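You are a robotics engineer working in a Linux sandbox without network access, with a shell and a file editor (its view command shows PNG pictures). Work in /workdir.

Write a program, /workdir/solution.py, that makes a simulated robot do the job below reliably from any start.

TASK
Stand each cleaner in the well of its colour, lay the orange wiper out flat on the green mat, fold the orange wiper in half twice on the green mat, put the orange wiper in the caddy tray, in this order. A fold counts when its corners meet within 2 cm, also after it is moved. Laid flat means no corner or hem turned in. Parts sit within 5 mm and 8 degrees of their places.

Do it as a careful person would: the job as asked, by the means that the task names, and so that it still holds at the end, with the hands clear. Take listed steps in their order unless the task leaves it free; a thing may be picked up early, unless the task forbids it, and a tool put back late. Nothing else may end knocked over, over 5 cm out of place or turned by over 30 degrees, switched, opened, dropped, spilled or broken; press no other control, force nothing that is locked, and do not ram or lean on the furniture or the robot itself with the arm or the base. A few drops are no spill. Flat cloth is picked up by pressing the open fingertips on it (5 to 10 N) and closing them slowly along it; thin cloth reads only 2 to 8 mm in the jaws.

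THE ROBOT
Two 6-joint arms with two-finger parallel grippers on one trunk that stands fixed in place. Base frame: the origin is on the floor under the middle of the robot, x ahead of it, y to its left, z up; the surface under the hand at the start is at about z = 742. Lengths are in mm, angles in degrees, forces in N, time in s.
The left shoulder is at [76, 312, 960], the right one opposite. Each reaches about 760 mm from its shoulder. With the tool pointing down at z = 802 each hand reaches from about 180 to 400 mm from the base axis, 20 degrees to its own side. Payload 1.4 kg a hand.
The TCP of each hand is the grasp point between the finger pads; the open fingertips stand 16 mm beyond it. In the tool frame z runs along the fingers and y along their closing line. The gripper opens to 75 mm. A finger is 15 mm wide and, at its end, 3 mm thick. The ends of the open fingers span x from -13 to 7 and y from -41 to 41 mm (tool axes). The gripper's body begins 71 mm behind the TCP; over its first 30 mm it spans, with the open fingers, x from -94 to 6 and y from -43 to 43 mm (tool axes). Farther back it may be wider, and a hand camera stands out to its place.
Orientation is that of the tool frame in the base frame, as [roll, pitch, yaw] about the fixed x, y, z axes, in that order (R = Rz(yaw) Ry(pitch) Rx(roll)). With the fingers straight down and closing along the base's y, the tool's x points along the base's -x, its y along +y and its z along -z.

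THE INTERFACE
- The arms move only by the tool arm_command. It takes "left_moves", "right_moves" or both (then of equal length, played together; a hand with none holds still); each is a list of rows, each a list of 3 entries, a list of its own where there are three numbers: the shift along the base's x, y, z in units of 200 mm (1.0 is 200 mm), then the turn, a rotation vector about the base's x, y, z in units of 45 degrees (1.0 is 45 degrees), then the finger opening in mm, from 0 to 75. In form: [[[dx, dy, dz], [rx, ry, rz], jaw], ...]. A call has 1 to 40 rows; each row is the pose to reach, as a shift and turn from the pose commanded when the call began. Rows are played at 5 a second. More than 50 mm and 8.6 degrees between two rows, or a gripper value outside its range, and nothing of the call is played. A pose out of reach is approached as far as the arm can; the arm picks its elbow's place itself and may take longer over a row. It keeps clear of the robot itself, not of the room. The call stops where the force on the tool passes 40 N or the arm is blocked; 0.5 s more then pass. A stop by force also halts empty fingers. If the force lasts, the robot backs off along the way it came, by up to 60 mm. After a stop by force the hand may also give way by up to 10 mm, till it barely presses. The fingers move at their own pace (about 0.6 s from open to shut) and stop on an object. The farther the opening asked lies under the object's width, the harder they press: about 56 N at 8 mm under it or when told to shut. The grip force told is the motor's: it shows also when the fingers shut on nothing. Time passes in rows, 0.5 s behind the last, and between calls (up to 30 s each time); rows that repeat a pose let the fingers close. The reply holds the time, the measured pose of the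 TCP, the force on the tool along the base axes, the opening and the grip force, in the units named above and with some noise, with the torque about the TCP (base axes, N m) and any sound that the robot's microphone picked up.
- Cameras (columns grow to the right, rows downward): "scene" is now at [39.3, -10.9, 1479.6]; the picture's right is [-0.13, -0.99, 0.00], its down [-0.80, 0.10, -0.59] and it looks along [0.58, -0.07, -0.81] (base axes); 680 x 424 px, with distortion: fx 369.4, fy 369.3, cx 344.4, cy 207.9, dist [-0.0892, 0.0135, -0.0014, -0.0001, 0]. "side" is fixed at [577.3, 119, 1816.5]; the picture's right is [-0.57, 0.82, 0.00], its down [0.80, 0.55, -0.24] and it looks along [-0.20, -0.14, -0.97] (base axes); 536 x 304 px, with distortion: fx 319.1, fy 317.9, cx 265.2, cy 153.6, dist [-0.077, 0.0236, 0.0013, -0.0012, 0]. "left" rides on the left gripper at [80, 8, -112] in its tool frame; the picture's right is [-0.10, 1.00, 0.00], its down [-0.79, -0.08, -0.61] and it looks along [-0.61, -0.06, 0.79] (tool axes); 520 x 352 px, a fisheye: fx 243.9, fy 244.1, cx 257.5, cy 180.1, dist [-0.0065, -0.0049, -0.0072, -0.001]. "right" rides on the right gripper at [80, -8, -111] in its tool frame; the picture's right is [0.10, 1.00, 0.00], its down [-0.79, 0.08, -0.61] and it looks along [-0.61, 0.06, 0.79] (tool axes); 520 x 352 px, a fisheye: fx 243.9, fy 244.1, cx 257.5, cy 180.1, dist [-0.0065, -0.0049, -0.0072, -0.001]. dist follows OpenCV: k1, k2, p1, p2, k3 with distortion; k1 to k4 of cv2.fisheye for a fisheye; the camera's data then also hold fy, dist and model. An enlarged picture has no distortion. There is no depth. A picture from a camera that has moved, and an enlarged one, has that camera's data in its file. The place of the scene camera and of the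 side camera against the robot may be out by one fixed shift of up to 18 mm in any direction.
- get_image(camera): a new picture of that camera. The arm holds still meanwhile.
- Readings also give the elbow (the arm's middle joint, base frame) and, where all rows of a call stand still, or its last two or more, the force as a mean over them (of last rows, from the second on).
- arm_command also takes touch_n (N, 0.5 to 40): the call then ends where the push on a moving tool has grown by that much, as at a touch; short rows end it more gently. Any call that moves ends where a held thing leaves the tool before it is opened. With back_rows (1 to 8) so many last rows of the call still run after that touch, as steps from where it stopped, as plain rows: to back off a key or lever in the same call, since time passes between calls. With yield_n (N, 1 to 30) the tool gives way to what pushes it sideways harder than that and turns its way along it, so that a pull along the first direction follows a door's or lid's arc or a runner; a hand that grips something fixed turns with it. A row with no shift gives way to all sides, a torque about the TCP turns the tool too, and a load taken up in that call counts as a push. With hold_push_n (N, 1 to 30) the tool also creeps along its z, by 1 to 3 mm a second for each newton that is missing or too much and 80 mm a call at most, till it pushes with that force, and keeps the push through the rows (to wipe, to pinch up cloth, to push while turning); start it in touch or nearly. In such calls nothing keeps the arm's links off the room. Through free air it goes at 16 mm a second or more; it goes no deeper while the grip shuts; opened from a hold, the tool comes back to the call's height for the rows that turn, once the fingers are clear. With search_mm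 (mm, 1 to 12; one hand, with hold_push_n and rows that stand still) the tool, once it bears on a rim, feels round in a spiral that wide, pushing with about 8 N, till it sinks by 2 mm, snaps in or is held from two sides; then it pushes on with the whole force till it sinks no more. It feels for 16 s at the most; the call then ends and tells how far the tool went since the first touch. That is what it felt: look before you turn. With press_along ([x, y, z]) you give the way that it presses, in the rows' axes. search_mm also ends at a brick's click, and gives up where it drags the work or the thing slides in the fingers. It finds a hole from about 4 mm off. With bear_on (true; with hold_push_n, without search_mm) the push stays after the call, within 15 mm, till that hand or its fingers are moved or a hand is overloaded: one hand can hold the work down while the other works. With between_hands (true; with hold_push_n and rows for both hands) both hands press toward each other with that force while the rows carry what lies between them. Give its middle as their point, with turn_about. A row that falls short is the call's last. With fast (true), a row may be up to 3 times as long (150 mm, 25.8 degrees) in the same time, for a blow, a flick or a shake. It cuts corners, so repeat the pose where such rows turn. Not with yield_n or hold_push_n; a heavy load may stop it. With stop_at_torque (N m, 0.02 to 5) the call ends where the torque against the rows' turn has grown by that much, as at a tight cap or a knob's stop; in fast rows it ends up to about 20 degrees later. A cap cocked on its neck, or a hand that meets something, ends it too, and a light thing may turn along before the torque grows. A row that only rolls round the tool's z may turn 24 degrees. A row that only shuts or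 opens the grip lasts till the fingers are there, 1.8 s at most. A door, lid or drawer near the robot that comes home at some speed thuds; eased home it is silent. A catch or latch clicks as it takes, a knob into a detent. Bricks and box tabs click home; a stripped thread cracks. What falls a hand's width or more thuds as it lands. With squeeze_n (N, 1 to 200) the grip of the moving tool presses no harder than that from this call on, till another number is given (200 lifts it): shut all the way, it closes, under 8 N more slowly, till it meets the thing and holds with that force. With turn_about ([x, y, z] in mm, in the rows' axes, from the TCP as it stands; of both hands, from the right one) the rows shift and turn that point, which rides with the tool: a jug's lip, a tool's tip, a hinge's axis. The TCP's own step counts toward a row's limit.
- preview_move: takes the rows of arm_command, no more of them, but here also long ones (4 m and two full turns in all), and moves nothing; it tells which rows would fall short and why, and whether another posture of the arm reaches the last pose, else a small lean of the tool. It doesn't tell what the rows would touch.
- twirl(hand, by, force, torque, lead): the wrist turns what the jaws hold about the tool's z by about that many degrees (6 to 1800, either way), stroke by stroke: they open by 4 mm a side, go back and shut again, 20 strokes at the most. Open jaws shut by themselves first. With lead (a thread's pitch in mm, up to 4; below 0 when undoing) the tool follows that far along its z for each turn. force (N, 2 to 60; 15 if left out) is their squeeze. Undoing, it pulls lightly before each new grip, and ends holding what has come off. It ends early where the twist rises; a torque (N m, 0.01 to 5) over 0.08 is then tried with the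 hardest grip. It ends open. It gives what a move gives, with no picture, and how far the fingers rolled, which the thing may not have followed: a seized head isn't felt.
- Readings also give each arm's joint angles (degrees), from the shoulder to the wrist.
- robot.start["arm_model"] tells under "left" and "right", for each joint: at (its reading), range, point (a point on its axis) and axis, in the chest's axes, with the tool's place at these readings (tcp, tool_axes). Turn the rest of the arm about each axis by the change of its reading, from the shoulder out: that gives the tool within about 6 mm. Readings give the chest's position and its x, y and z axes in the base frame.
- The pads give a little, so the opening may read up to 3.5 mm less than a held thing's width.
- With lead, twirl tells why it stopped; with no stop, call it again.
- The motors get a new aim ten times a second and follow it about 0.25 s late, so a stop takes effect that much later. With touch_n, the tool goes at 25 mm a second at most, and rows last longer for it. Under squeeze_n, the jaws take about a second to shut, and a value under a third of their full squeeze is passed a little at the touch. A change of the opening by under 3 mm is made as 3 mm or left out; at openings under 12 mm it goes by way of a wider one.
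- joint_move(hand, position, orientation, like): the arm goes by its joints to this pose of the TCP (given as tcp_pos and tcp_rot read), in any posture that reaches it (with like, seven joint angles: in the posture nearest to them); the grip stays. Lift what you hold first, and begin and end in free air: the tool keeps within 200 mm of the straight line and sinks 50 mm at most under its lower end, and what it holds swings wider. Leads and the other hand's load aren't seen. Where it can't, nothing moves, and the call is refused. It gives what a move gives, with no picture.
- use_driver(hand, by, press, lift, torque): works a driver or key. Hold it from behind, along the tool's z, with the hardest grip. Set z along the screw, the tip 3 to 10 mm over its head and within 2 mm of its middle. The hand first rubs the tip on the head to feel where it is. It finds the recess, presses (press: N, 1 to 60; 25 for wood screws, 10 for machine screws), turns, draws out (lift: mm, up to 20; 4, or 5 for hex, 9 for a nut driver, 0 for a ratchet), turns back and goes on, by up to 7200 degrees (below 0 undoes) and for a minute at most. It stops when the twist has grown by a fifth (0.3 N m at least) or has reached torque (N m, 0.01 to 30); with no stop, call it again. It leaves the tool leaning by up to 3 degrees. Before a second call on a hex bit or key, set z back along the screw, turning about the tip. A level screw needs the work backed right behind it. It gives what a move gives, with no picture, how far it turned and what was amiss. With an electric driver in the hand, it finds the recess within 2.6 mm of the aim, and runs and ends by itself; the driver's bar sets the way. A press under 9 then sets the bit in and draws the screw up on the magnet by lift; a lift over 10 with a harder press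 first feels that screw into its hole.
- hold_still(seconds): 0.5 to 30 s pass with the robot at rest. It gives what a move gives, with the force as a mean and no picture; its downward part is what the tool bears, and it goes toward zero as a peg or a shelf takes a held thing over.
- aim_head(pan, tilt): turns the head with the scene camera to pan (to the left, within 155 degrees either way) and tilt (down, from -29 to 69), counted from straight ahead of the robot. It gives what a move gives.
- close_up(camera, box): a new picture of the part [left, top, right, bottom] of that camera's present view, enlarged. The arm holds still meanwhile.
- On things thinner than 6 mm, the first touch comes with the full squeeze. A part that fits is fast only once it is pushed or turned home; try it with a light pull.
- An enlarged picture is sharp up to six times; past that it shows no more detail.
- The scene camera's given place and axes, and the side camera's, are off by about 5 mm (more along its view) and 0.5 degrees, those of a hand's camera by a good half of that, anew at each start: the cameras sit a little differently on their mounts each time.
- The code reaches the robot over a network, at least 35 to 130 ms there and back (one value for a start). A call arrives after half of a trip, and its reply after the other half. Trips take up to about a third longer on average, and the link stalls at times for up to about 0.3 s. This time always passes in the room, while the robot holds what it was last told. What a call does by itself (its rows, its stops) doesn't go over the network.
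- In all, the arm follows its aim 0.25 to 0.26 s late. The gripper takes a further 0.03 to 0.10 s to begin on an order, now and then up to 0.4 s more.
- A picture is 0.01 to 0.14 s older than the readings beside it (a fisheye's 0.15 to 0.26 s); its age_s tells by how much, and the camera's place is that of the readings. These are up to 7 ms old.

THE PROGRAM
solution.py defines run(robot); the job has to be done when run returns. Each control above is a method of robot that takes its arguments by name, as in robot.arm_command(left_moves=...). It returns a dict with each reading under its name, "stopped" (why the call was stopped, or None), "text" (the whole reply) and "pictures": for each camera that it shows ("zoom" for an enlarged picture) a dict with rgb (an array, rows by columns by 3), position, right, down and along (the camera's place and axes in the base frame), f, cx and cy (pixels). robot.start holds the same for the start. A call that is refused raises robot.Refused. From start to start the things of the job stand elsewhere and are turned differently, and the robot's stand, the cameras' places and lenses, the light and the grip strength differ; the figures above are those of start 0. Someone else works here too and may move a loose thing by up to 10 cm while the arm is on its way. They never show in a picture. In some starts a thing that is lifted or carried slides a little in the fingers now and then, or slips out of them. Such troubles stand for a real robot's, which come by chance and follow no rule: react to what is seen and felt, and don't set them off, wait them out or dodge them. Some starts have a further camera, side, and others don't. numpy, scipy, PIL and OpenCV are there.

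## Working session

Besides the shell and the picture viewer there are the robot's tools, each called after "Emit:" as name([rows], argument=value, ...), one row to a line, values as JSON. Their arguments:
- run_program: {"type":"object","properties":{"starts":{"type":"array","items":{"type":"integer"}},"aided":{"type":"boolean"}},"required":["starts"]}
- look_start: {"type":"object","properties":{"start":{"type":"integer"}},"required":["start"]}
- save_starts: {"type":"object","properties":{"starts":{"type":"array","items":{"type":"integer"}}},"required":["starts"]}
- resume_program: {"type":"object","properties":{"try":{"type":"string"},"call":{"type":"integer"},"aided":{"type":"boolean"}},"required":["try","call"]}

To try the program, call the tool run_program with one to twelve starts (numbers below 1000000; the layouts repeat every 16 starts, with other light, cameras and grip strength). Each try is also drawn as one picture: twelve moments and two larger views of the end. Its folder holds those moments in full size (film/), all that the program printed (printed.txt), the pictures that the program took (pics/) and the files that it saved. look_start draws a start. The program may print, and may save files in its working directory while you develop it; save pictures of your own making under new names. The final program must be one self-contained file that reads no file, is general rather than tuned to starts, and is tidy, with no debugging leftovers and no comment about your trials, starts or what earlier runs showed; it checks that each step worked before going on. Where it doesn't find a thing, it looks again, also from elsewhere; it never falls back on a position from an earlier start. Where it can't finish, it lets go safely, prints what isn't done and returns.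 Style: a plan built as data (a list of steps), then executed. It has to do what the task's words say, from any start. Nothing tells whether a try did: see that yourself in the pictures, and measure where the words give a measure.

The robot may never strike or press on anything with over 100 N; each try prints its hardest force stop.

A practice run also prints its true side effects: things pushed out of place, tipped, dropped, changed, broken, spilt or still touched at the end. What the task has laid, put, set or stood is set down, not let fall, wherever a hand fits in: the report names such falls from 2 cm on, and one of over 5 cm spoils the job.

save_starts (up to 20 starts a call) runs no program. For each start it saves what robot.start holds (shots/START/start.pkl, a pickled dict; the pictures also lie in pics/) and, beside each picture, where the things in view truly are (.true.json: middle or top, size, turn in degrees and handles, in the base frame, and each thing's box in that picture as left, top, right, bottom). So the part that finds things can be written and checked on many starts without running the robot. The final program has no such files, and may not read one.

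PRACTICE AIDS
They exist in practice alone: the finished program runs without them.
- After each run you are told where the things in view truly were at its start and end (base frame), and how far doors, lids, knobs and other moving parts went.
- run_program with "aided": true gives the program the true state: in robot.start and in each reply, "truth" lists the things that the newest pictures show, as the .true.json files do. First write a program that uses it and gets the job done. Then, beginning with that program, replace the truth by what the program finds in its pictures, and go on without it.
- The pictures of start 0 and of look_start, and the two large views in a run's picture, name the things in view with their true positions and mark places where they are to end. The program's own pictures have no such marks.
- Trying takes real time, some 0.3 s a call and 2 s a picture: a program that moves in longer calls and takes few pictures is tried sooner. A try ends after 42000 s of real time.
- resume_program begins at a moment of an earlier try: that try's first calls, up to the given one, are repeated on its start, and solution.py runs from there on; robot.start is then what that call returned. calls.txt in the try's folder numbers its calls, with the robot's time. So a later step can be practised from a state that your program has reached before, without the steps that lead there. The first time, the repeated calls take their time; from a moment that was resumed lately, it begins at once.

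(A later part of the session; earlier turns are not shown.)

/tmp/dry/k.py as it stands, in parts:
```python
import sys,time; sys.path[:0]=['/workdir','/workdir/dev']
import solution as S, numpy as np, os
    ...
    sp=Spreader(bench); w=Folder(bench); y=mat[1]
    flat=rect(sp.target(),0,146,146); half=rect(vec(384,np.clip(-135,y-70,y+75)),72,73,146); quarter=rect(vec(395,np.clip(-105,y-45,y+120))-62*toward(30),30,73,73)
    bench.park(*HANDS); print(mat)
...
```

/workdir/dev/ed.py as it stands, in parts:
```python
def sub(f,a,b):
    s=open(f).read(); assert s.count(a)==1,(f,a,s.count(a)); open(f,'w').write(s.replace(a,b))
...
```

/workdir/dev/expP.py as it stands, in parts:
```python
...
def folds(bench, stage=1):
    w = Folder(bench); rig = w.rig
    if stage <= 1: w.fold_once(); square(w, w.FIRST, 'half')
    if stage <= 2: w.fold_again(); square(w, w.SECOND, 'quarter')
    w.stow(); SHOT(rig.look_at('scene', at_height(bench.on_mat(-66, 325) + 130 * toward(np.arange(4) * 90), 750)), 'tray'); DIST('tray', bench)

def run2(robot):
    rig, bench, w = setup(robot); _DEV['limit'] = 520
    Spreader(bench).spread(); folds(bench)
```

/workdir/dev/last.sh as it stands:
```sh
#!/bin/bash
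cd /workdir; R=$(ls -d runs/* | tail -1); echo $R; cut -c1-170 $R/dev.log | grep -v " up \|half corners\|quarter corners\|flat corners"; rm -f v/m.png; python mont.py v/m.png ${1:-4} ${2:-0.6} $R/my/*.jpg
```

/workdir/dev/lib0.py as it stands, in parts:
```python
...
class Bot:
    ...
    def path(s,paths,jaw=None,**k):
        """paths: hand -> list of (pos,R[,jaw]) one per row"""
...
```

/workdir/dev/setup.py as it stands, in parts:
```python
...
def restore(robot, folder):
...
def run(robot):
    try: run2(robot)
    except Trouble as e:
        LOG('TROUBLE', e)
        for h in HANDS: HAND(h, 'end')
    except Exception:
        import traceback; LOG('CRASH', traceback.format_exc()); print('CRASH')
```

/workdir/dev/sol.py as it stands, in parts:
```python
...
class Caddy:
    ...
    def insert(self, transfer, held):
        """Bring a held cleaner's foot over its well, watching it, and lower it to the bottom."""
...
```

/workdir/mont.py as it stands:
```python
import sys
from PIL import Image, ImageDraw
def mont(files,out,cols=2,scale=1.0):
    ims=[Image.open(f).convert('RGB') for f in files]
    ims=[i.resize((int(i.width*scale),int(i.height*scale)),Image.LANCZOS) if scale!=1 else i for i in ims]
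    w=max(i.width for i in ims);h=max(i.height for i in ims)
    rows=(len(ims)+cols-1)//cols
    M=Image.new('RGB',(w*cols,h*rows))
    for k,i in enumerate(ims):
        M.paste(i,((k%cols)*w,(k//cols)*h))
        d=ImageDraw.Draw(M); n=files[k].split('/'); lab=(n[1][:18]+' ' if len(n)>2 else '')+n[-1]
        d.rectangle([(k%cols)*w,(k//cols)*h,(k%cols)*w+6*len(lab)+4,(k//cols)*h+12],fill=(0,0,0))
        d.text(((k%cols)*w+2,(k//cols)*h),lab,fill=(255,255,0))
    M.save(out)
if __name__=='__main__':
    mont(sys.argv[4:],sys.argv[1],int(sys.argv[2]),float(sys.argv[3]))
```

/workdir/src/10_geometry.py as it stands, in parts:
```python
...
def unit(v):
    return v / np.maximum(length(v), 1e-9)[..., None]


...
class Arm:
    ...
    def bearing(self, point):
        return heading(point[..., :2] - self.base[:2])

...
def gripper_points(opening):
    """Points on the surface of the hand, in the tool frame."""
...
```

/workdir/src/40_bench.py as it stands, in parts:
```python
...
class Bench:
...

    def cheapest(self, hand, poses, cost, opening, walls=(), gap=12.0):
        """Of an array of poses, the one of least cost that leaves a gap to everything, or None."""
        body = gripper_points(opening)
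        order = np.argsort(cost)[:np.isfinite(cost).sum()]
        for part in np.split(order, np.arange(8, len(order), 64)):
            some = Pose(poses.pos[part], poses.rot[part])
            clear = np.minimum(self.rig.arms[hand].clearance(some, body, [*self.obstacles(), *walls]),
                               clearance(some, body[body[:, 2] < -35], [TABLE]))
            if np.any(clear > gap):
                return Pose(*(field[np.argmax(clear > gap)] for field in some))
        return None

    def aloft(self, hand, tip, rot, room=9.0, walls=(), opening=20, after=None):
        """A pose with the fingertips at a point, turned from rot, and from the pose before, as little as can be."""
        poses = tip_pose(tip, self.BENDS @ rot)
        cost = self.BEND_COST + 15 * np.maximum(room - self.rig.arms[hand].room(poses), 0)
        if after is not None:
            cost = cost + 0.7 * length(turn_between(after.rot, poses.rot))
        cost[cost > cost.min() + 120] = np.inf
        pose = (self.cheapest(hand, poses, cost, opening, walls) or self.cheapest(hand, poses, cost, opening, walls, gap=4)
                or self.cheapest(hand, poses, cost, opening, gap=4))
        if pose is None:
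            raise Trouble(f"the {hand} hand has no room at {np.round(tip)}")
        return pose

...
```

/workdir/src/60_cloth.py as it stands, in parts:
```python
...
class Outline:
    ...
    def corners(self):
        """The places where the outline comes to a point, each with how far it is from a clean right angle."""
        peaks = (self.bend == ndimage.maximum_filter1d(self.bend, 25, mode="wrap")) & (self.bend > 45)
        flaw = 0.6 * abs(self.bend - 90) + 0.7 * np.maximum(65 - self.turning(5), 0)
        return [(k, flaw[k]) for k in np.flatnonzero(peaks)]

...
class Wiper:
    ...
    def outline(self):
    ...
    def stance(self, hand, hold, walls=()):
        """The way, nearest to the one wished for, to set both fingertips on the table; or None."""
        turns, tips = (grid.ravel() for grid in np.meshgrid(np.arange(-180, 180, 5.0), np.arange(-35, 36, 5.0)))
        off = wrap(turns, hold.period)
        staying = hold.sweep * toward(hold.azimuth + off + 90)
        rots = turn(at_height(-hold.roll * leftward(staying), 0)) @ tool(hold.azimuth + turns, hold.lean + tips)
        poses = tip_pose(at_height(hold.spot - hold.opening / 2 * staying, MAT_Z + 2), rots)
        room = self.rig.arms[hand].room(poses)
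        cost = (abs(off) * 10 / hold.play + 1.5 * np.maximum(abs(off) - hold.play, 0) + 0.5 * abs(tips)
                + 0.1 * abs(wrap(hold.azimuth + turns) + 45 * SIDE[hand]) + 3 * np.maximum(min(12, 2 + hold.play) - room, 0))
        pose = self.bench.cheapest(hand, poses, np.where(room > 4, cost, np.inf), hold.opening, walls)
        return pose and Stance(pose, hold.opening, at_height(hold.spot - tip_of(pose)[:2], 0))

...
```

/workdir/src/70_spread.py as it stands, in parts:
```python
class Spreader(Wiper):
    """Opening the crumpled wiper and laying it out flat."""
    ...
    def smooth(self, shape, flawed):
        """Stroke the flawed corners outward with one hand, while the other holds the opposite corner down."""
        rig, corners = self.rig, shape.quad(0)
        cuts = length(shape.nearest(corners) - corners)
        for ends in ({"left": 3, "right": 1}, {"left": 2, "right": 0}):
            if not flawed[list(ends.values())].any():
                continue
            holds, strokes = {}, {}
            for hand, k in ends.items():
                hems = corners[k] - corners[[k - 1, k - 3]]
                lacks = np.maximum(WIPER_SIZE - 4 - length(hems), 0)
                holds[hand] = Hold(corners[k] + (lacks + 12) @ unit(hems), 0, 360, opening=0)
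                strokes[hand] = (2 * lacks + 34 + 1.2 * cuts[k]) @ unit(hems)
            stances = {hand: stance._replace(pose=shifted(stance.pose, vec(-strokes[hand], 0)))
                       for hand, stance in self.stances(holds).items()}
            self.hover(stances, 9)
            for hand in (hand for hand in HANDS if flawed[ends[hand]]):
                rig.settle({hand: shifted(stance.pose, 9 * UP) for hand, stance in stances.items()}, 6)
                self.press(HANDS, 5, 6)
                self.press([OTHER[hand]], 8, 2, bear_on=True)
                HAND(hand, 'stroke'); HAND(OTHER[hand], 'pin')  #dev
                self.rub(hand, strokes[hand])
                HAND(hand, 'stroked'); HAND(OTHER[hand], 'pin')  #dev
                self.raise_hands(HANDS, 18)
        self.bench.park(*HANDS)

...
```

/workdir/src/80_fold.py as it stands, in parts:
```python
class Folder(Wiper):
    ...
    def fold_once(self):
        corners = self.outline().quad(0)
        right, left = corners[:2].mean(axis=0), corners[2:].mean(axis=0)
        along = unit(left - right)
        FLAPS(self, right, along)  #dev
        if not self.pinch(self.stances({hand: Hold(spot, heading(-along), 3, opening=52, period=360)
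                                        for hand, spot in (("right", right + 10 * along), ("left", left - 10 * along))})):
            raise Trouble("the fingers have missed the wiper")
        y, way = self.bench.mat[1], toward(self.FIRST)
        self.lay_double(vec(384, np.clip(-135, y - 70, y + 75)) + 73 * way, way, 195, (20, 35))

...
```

```bash
cd /workdir && python - <<'E'
import sys; sys.path.insert(0,'/workdir/dev')
from ed import *
sub('src/40_bench.py','''def cheapest(self, hand, poses, cost, opening, walls=(), gap=12.0):
        """Of an array of poses, the one of least cost that leaves a gap to everything, or None."""
        body = gripper_points(opening)
''','''def cheapest(self, hand, poses, cost, body, walls=(), gap=12.0):
        """Of an array of poses, the one of least cost that leaves a gap from body to everything, or None."""
''')
sub('src/40_bench.py','''        pose = (self.cheapest(hand, poses, cost, opening, walls) or self.cheapest(hand, poses, cost, opening, walls, gap=4)
                or self.cheapest(hand, poses, cost, opening, gap=4))''','''        choice = functools.partial(self.cheapest, hand, poses, cost, gripper_points(opening))
        pose = choice(walls) or choice(walls, gap=4) or choice(gap=4)''')
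sub('src/60_cloth.py','''        pose = self.bench.cheapest(hand, poses, np.where(room > 4, cost, np.inf), hold.opening, walls)''','''        body = np.vstack([gripper_points(hold.opening) + [0, side * hold.opening / 2, 0] for side in {hold.sweep, -hold.sweep}])
        pose = self.bench.cheapest(hand, poses, np.where(room > 4, cost, np.inf), body, walls)''')
sub('src/70_spread.py',"unit(hems), 0, 360, opening=0)","unit(hems), rig.arms[hand].bearing(corners[k]), 90,\n                                   opening=0, period=360)")
sub('src/80_fold.py',"y - 70, y + 75","y - 70, y + 58")
sub('/tmp/dry/k.py',"y-70,y+75","y-70,y+58")
open('dev/cfg.py','w').write('''
def run2(robot):
    rig, bench, w = restore(robot, '/workdir/runs/013_start8')
    sp = Spreader(bench); sp.smooth(sp.outline(), np.ones(4, bool)); folds(bench)
''')
E
./build.sh dev/devtools.py dev/setup.py dev/expP.py dev/cfg.py; cd /tmp/dry && timeout 550 python k.py lay smooth fold1 fold2 2>&1 | tail -50
```

```text
(360, -95)
   lay 34 s room/clear/gap/limb/tilt [  8   6  64  15 -50]     
   smooth 45 s room/clear/gap/limb/tilt [  9  13  99  70 -15]     
   fold1 31 s room/clear/gap/limb/tilt [  7  16  61  13 -35]     
   fold2 37 s room/clear/gap/limb/tilt [  9  29  23  58 -36]     
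(410, -245)
   lay 36 s room/clear/gap/limb/tilt [  7  16  64  23 -58]     l[ 599  -80 1032]
   smooth 49 s room/clear/gap/limb/tilt [ 10  11  99  33 -30]     
   fold1 32 s room/clear/gap/limb/tilt [  9   7  61  15 -42]     
   fold2 38 s room/clear/gap/limb/tilt [  9   4  15  59 -36]     
(360, -245)
   lay 36 s room/clear/gap/limb/tilt [  4   6  64  23 -58]     l[ 599  -80 1032]
   smooth 49 s room/clear/gap/limb/tilt [-11  -5  99  60 -30] l[249 -81 770] l[497 -87 770]   
   fold1 32 s room/clear/gap/limb/tilt [  5   8  58  13 -40]     
   fold2 38 s room/clear/gap/limb/tilt [ -5   5  17  59 -36] l[ 405 -120  786]    
(360, -45)
   lay 34 s room/clear/gap/limb/tilt [  4   6  64  13 -42]     
   smooth 45 s room/clear/gap/limb/tilt [  9  18  94  61 -15]     
   fold1 31 s room/clear/gap/limb/tilt [ 10  16  60  13 -35]     
   fold2 37 s room/clear/gap/limb/tilt [ 10  29  23  64 -36]     
(410, -95)
   lay 34 s room/clear/gap/limb/tilt [  7  14  64  16 -50]     
   smooth 45 s room/clear/gap/limb/tilt [  8  12  99  62 -20]     
   fold1 32 s room/clear/gap/limb/tilt [  7  17  61  12 -35]     
   fold2 37 s room/clear/gap/limb/tilt [  9  29  23  58 -36]     
```

Emit:
resume_program(try="038_start8", call=137, aided=true)

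```text
start 8: the program ran to its end; ended at 335 s after 30 calls; force stops 0; side effects: none; picture: runs/039_start8/film.png
truly, at the start (base frame, mm): contact cleaner can middle [688.0, 130.0, 802.0], turned 134.0 degrees; alcohol bottle middle [607.0, 212.0, 790.0], turned -26.0 degrees; swab tube middle [502.0, 162.0, 785.0], turned -116.0 degrees; grease pen middle [617.0, 310.0, 795.0], turned -88.0 degrees; orange wiper middle [334.0, -63.0, 764.0], its own corners [[382.0, 26.0, 750.0], [389.0, -71.0, 743.0], [308.0, -124.0, 743.0], [319.0, 15.0, 789.0]], 21% lying open; green mat top [360.0, -95.0, 742.0], turned 90.0 degrees; caddy tray top [294.0, 230.0, 744.0], turned 90.0 degrees; cleaning caddy middle [325.0, 230.0, 759.0], turned -90.0 degrees; black plug middle [422.0, 407.0, 746.0], turned -90.0 degrees; black lead middle [294.0, 431.0, 743.0]; black plug middle [422.0, 455.0, 746.0], turned -90.0 degrees; blue plug middle [422.0, 509.0, 746.0], turned -90.0 degrees; blue lead middle [294.0, 533.0, 743.0]; blue plug middle [422.0, 557.0, 746.0], turned -90.0 degrees; brown plug middle [422.0, 611.0, 746.0], turned -90.0 degrees; brown lead middle [294.0, 635.0, 743.0]
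truly, at the end (base frame, mm): contact cleaner can middle [688.0, 130.0, 802.0], turned 134.0 degrees; alcohol bottle middle [607.0, 212.0, 790.0], turned -26.0 degrees; swab tube middle [502.0, 162.0, 785.0], turned -116.0 degrees; grease pen middle [617.0, 310.0, 795.0], turned -88.0 degrees; orange wiper middle [343.0, -79.0, 744.0], its own corners [[465.0, -226.0, 749.0], [501.0, 63.0, 743.0], [207.0, 54.0, 744.0], [197.0, -222.0, 754.0]], 89% lying open; green mat top [360.0, -95.0, 742.0], turned 90.0 degrees; caddy tray top [294.0, 230.0, 744.0], turned 90.0 degrees; blue lead middle [294.0, 533.0, 743.0]; black lead middle [294.0, 431.0, 743.0]; blue plug middle [422.0, 509.0, 746.0], turned -90.0 degrees; black plug middle [422.0, 455.0, 746.0], turned -90.0 degrees; blue plug middle [422.0, 557.0, 746.0], turned -90.0 degrees; black plug middle [422.0, 407.0, 746.0], turned -90.0 degrees; brown lead middle [294.0, 635.0, 743.0]; brown plug middle [422.0, 611.0, 746.0], turned -90.0 degrees; brown plug middle [422.0, 659.0, 746.0], turned -90.0 degrees
```

```bash
cd /workdir && dev/last.sh 7 0.45
```

```text
runs/039_start8
[1 t285] == look 0.956 C [[478, -224, 752], [485, 67, 743], [196, 77, 746], [190, -219, 756]] d [291, 289, 296, 288, 412, 411] top 756.0 open 1.0
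[6 t296] stroke left tip [219.5  41.1 747.6] az -25.1 lean -25.5 F [1.1, 1.1, 7.4] w 0.0 39.5
[6 t296] pin right tip [ 447.5 -194.6  746.4] az 10.1 lean -0.1 F [1.6, 0.0, 8.9] w 0.0 40.7
[7 t299] stroked left tip [187.4  72.9 747.4] az -24.6 lean -22.2 F [9.0, -5.2, 12.1] w 0.0 39.8
[7 t299] pin right tip [ 447.5 -194.8  746.2] az 10.1 lean -0.1 F [-1.9, -0.1, 10.6] w 0.0 40.9
[11 t304] stroke right tip [ 449.4 -194.2  746.4] az 10.5 lean -0.1 F [-2.7, 0.4, 6.0] w 0.0 41.0
[11 t304] pin left tip [218.9  42.4 747.5] az -24.6 lean -25.7 F [1.3, -0.6, 10.1] w 0.0 38.9
[12 t307] stroked right tip [ 485.1 -234.5  747. ] az 10.1 lean -1.7 F [-6.1, 1.4, 4.0] w 0.0 41.0
[12 t307] pin left tip [218.9  42.4 747.5] az -24.6 lean -25.7 F [2.2, -0.5, 9.4] w 0.0 39.7
[18 t318] stroke left tip [455.6  34.5 742.8] az -24.3 lean 10.1 F [3.3, -2.3, 8.6] w 0.0 39.4
[18 t318] pin right tip [ 224.3 -187.4  750.5] az 22.5 lean -31.1 F [4.8, 1.1, 11.8] w 0.0 40.3
[19 t320] stroked left tip [491.4  74.8 743.5] az -24.1 lean 10.2 F [-1.3, -1.9, 3.8] w 0.0 39.3
[19 t320] pin right tip [ 224.3 -187.5  750.7] az 22.5 lean -31.1 F [6.0, 1.1, 9.5] w 0.0 40.8
[23 t326] stroke right tip [ 225.4 -186.   750.8] az 22.4 lean -30.3 F [0.9, 0.0, 5.1] w 0.0 40.9
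[23 t326] pin left tip [457.5  35.3 742.5] az -24.8 lean 10.4 F [2.4, -1.1, 9.8] w 0.0 39.2
[24 t329] stroked right tip [ 171.1 -229.4  755.8] az 22.0 lean -30.1 F [1.6, 1.3, -1.5] w 0.0 41.4
[24 t329] pin left tip [457.5  35.3 742.2] az -24.8 lean 10.2 F [-2.6, 2.5, 9.1] w 0.0 39.2
[27 t335]   text: right hand out of reach, approached as far as the arm can: row 1 (row 1: the arm would meet the robot's body; short by 5.0 mm and 1.0 degrees)
[27 t335] TROUBLE a move ended early: the right hand fell short
[27 t335] end left tip [303.5 491.4 948.1] az 0.6 lean 0.1 F [2.2, 1.8, 0.9] w 0.0 39.3
[27 t335] end right tip [ 173.9 -229.6  787.4] az 22.0 lean -27.0 F [1.6, 1.1, -1.3] w 0.0 40.6
```

View /workdir/v/m.png

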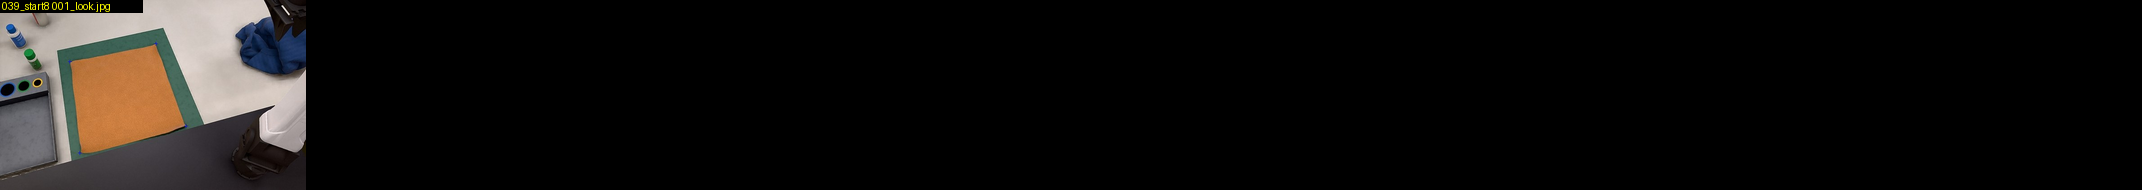

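```bash
cd /workdir && ls && wc -l src/*.py dev/*.py
```

```text
build.sh
dev
mont.py
pics
runs
shots
solution.py
src
start0
v
   298 src/10_geometry.py
   192 src/20_rig.py
    76 src/30_vision.py
   173 src/40_bench.py
   402 src/50_cleaners.py
   188 src/60_cloth.py
   173 src/70_spread.py
   115 src/80_fold.py
    48 dev/armfit.py
    18 dev/calfit.py
    50 dev/calfit2.py
    46 dev/calfit3.py
    21 dev/calfit4.py
    11 dev/capcheck.py
     4 dev/cfg.py
    32 dev/common.py
     9 dev/crop.py
    77 dev/devtools.py
    23 dev/dims.py
     4 dev/ed.py
    74 dev/expA.py
    23 dev/expB.py
    44 dev/expC.py
    36 dev/expD.py
    31 dev/expE.py
    72 dev/expF.py
   101 dev/expG.py
    17 dev/expH.py
    18 dev/expI.py
    52 dev/expJ.py
    65 dev/expK.py
   105 dev/expL.py
    27 dev/expM.py
    79 dev/expN.py
    17 dev/expO.py
    28 dev/expP.py
    21 dev/fake.py
    11 dev/flatcheck.py
    24 dev/footcheck.py
    17 dev/footscan.py
    19 dev/gm.py
    89 dev/lib0.py
    34 dev/matsize.py
    12 dev/pinches.py
    20 dev/plancheck.py
    44 dev/poseerr.py
    25 dev/pushes.py
    41 dev/setup.py
  1617 dev/sol.py
    29 dev/strip.py
    13 dev/surveycheck.py
    10 dev/trials.py
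  4775 total
```

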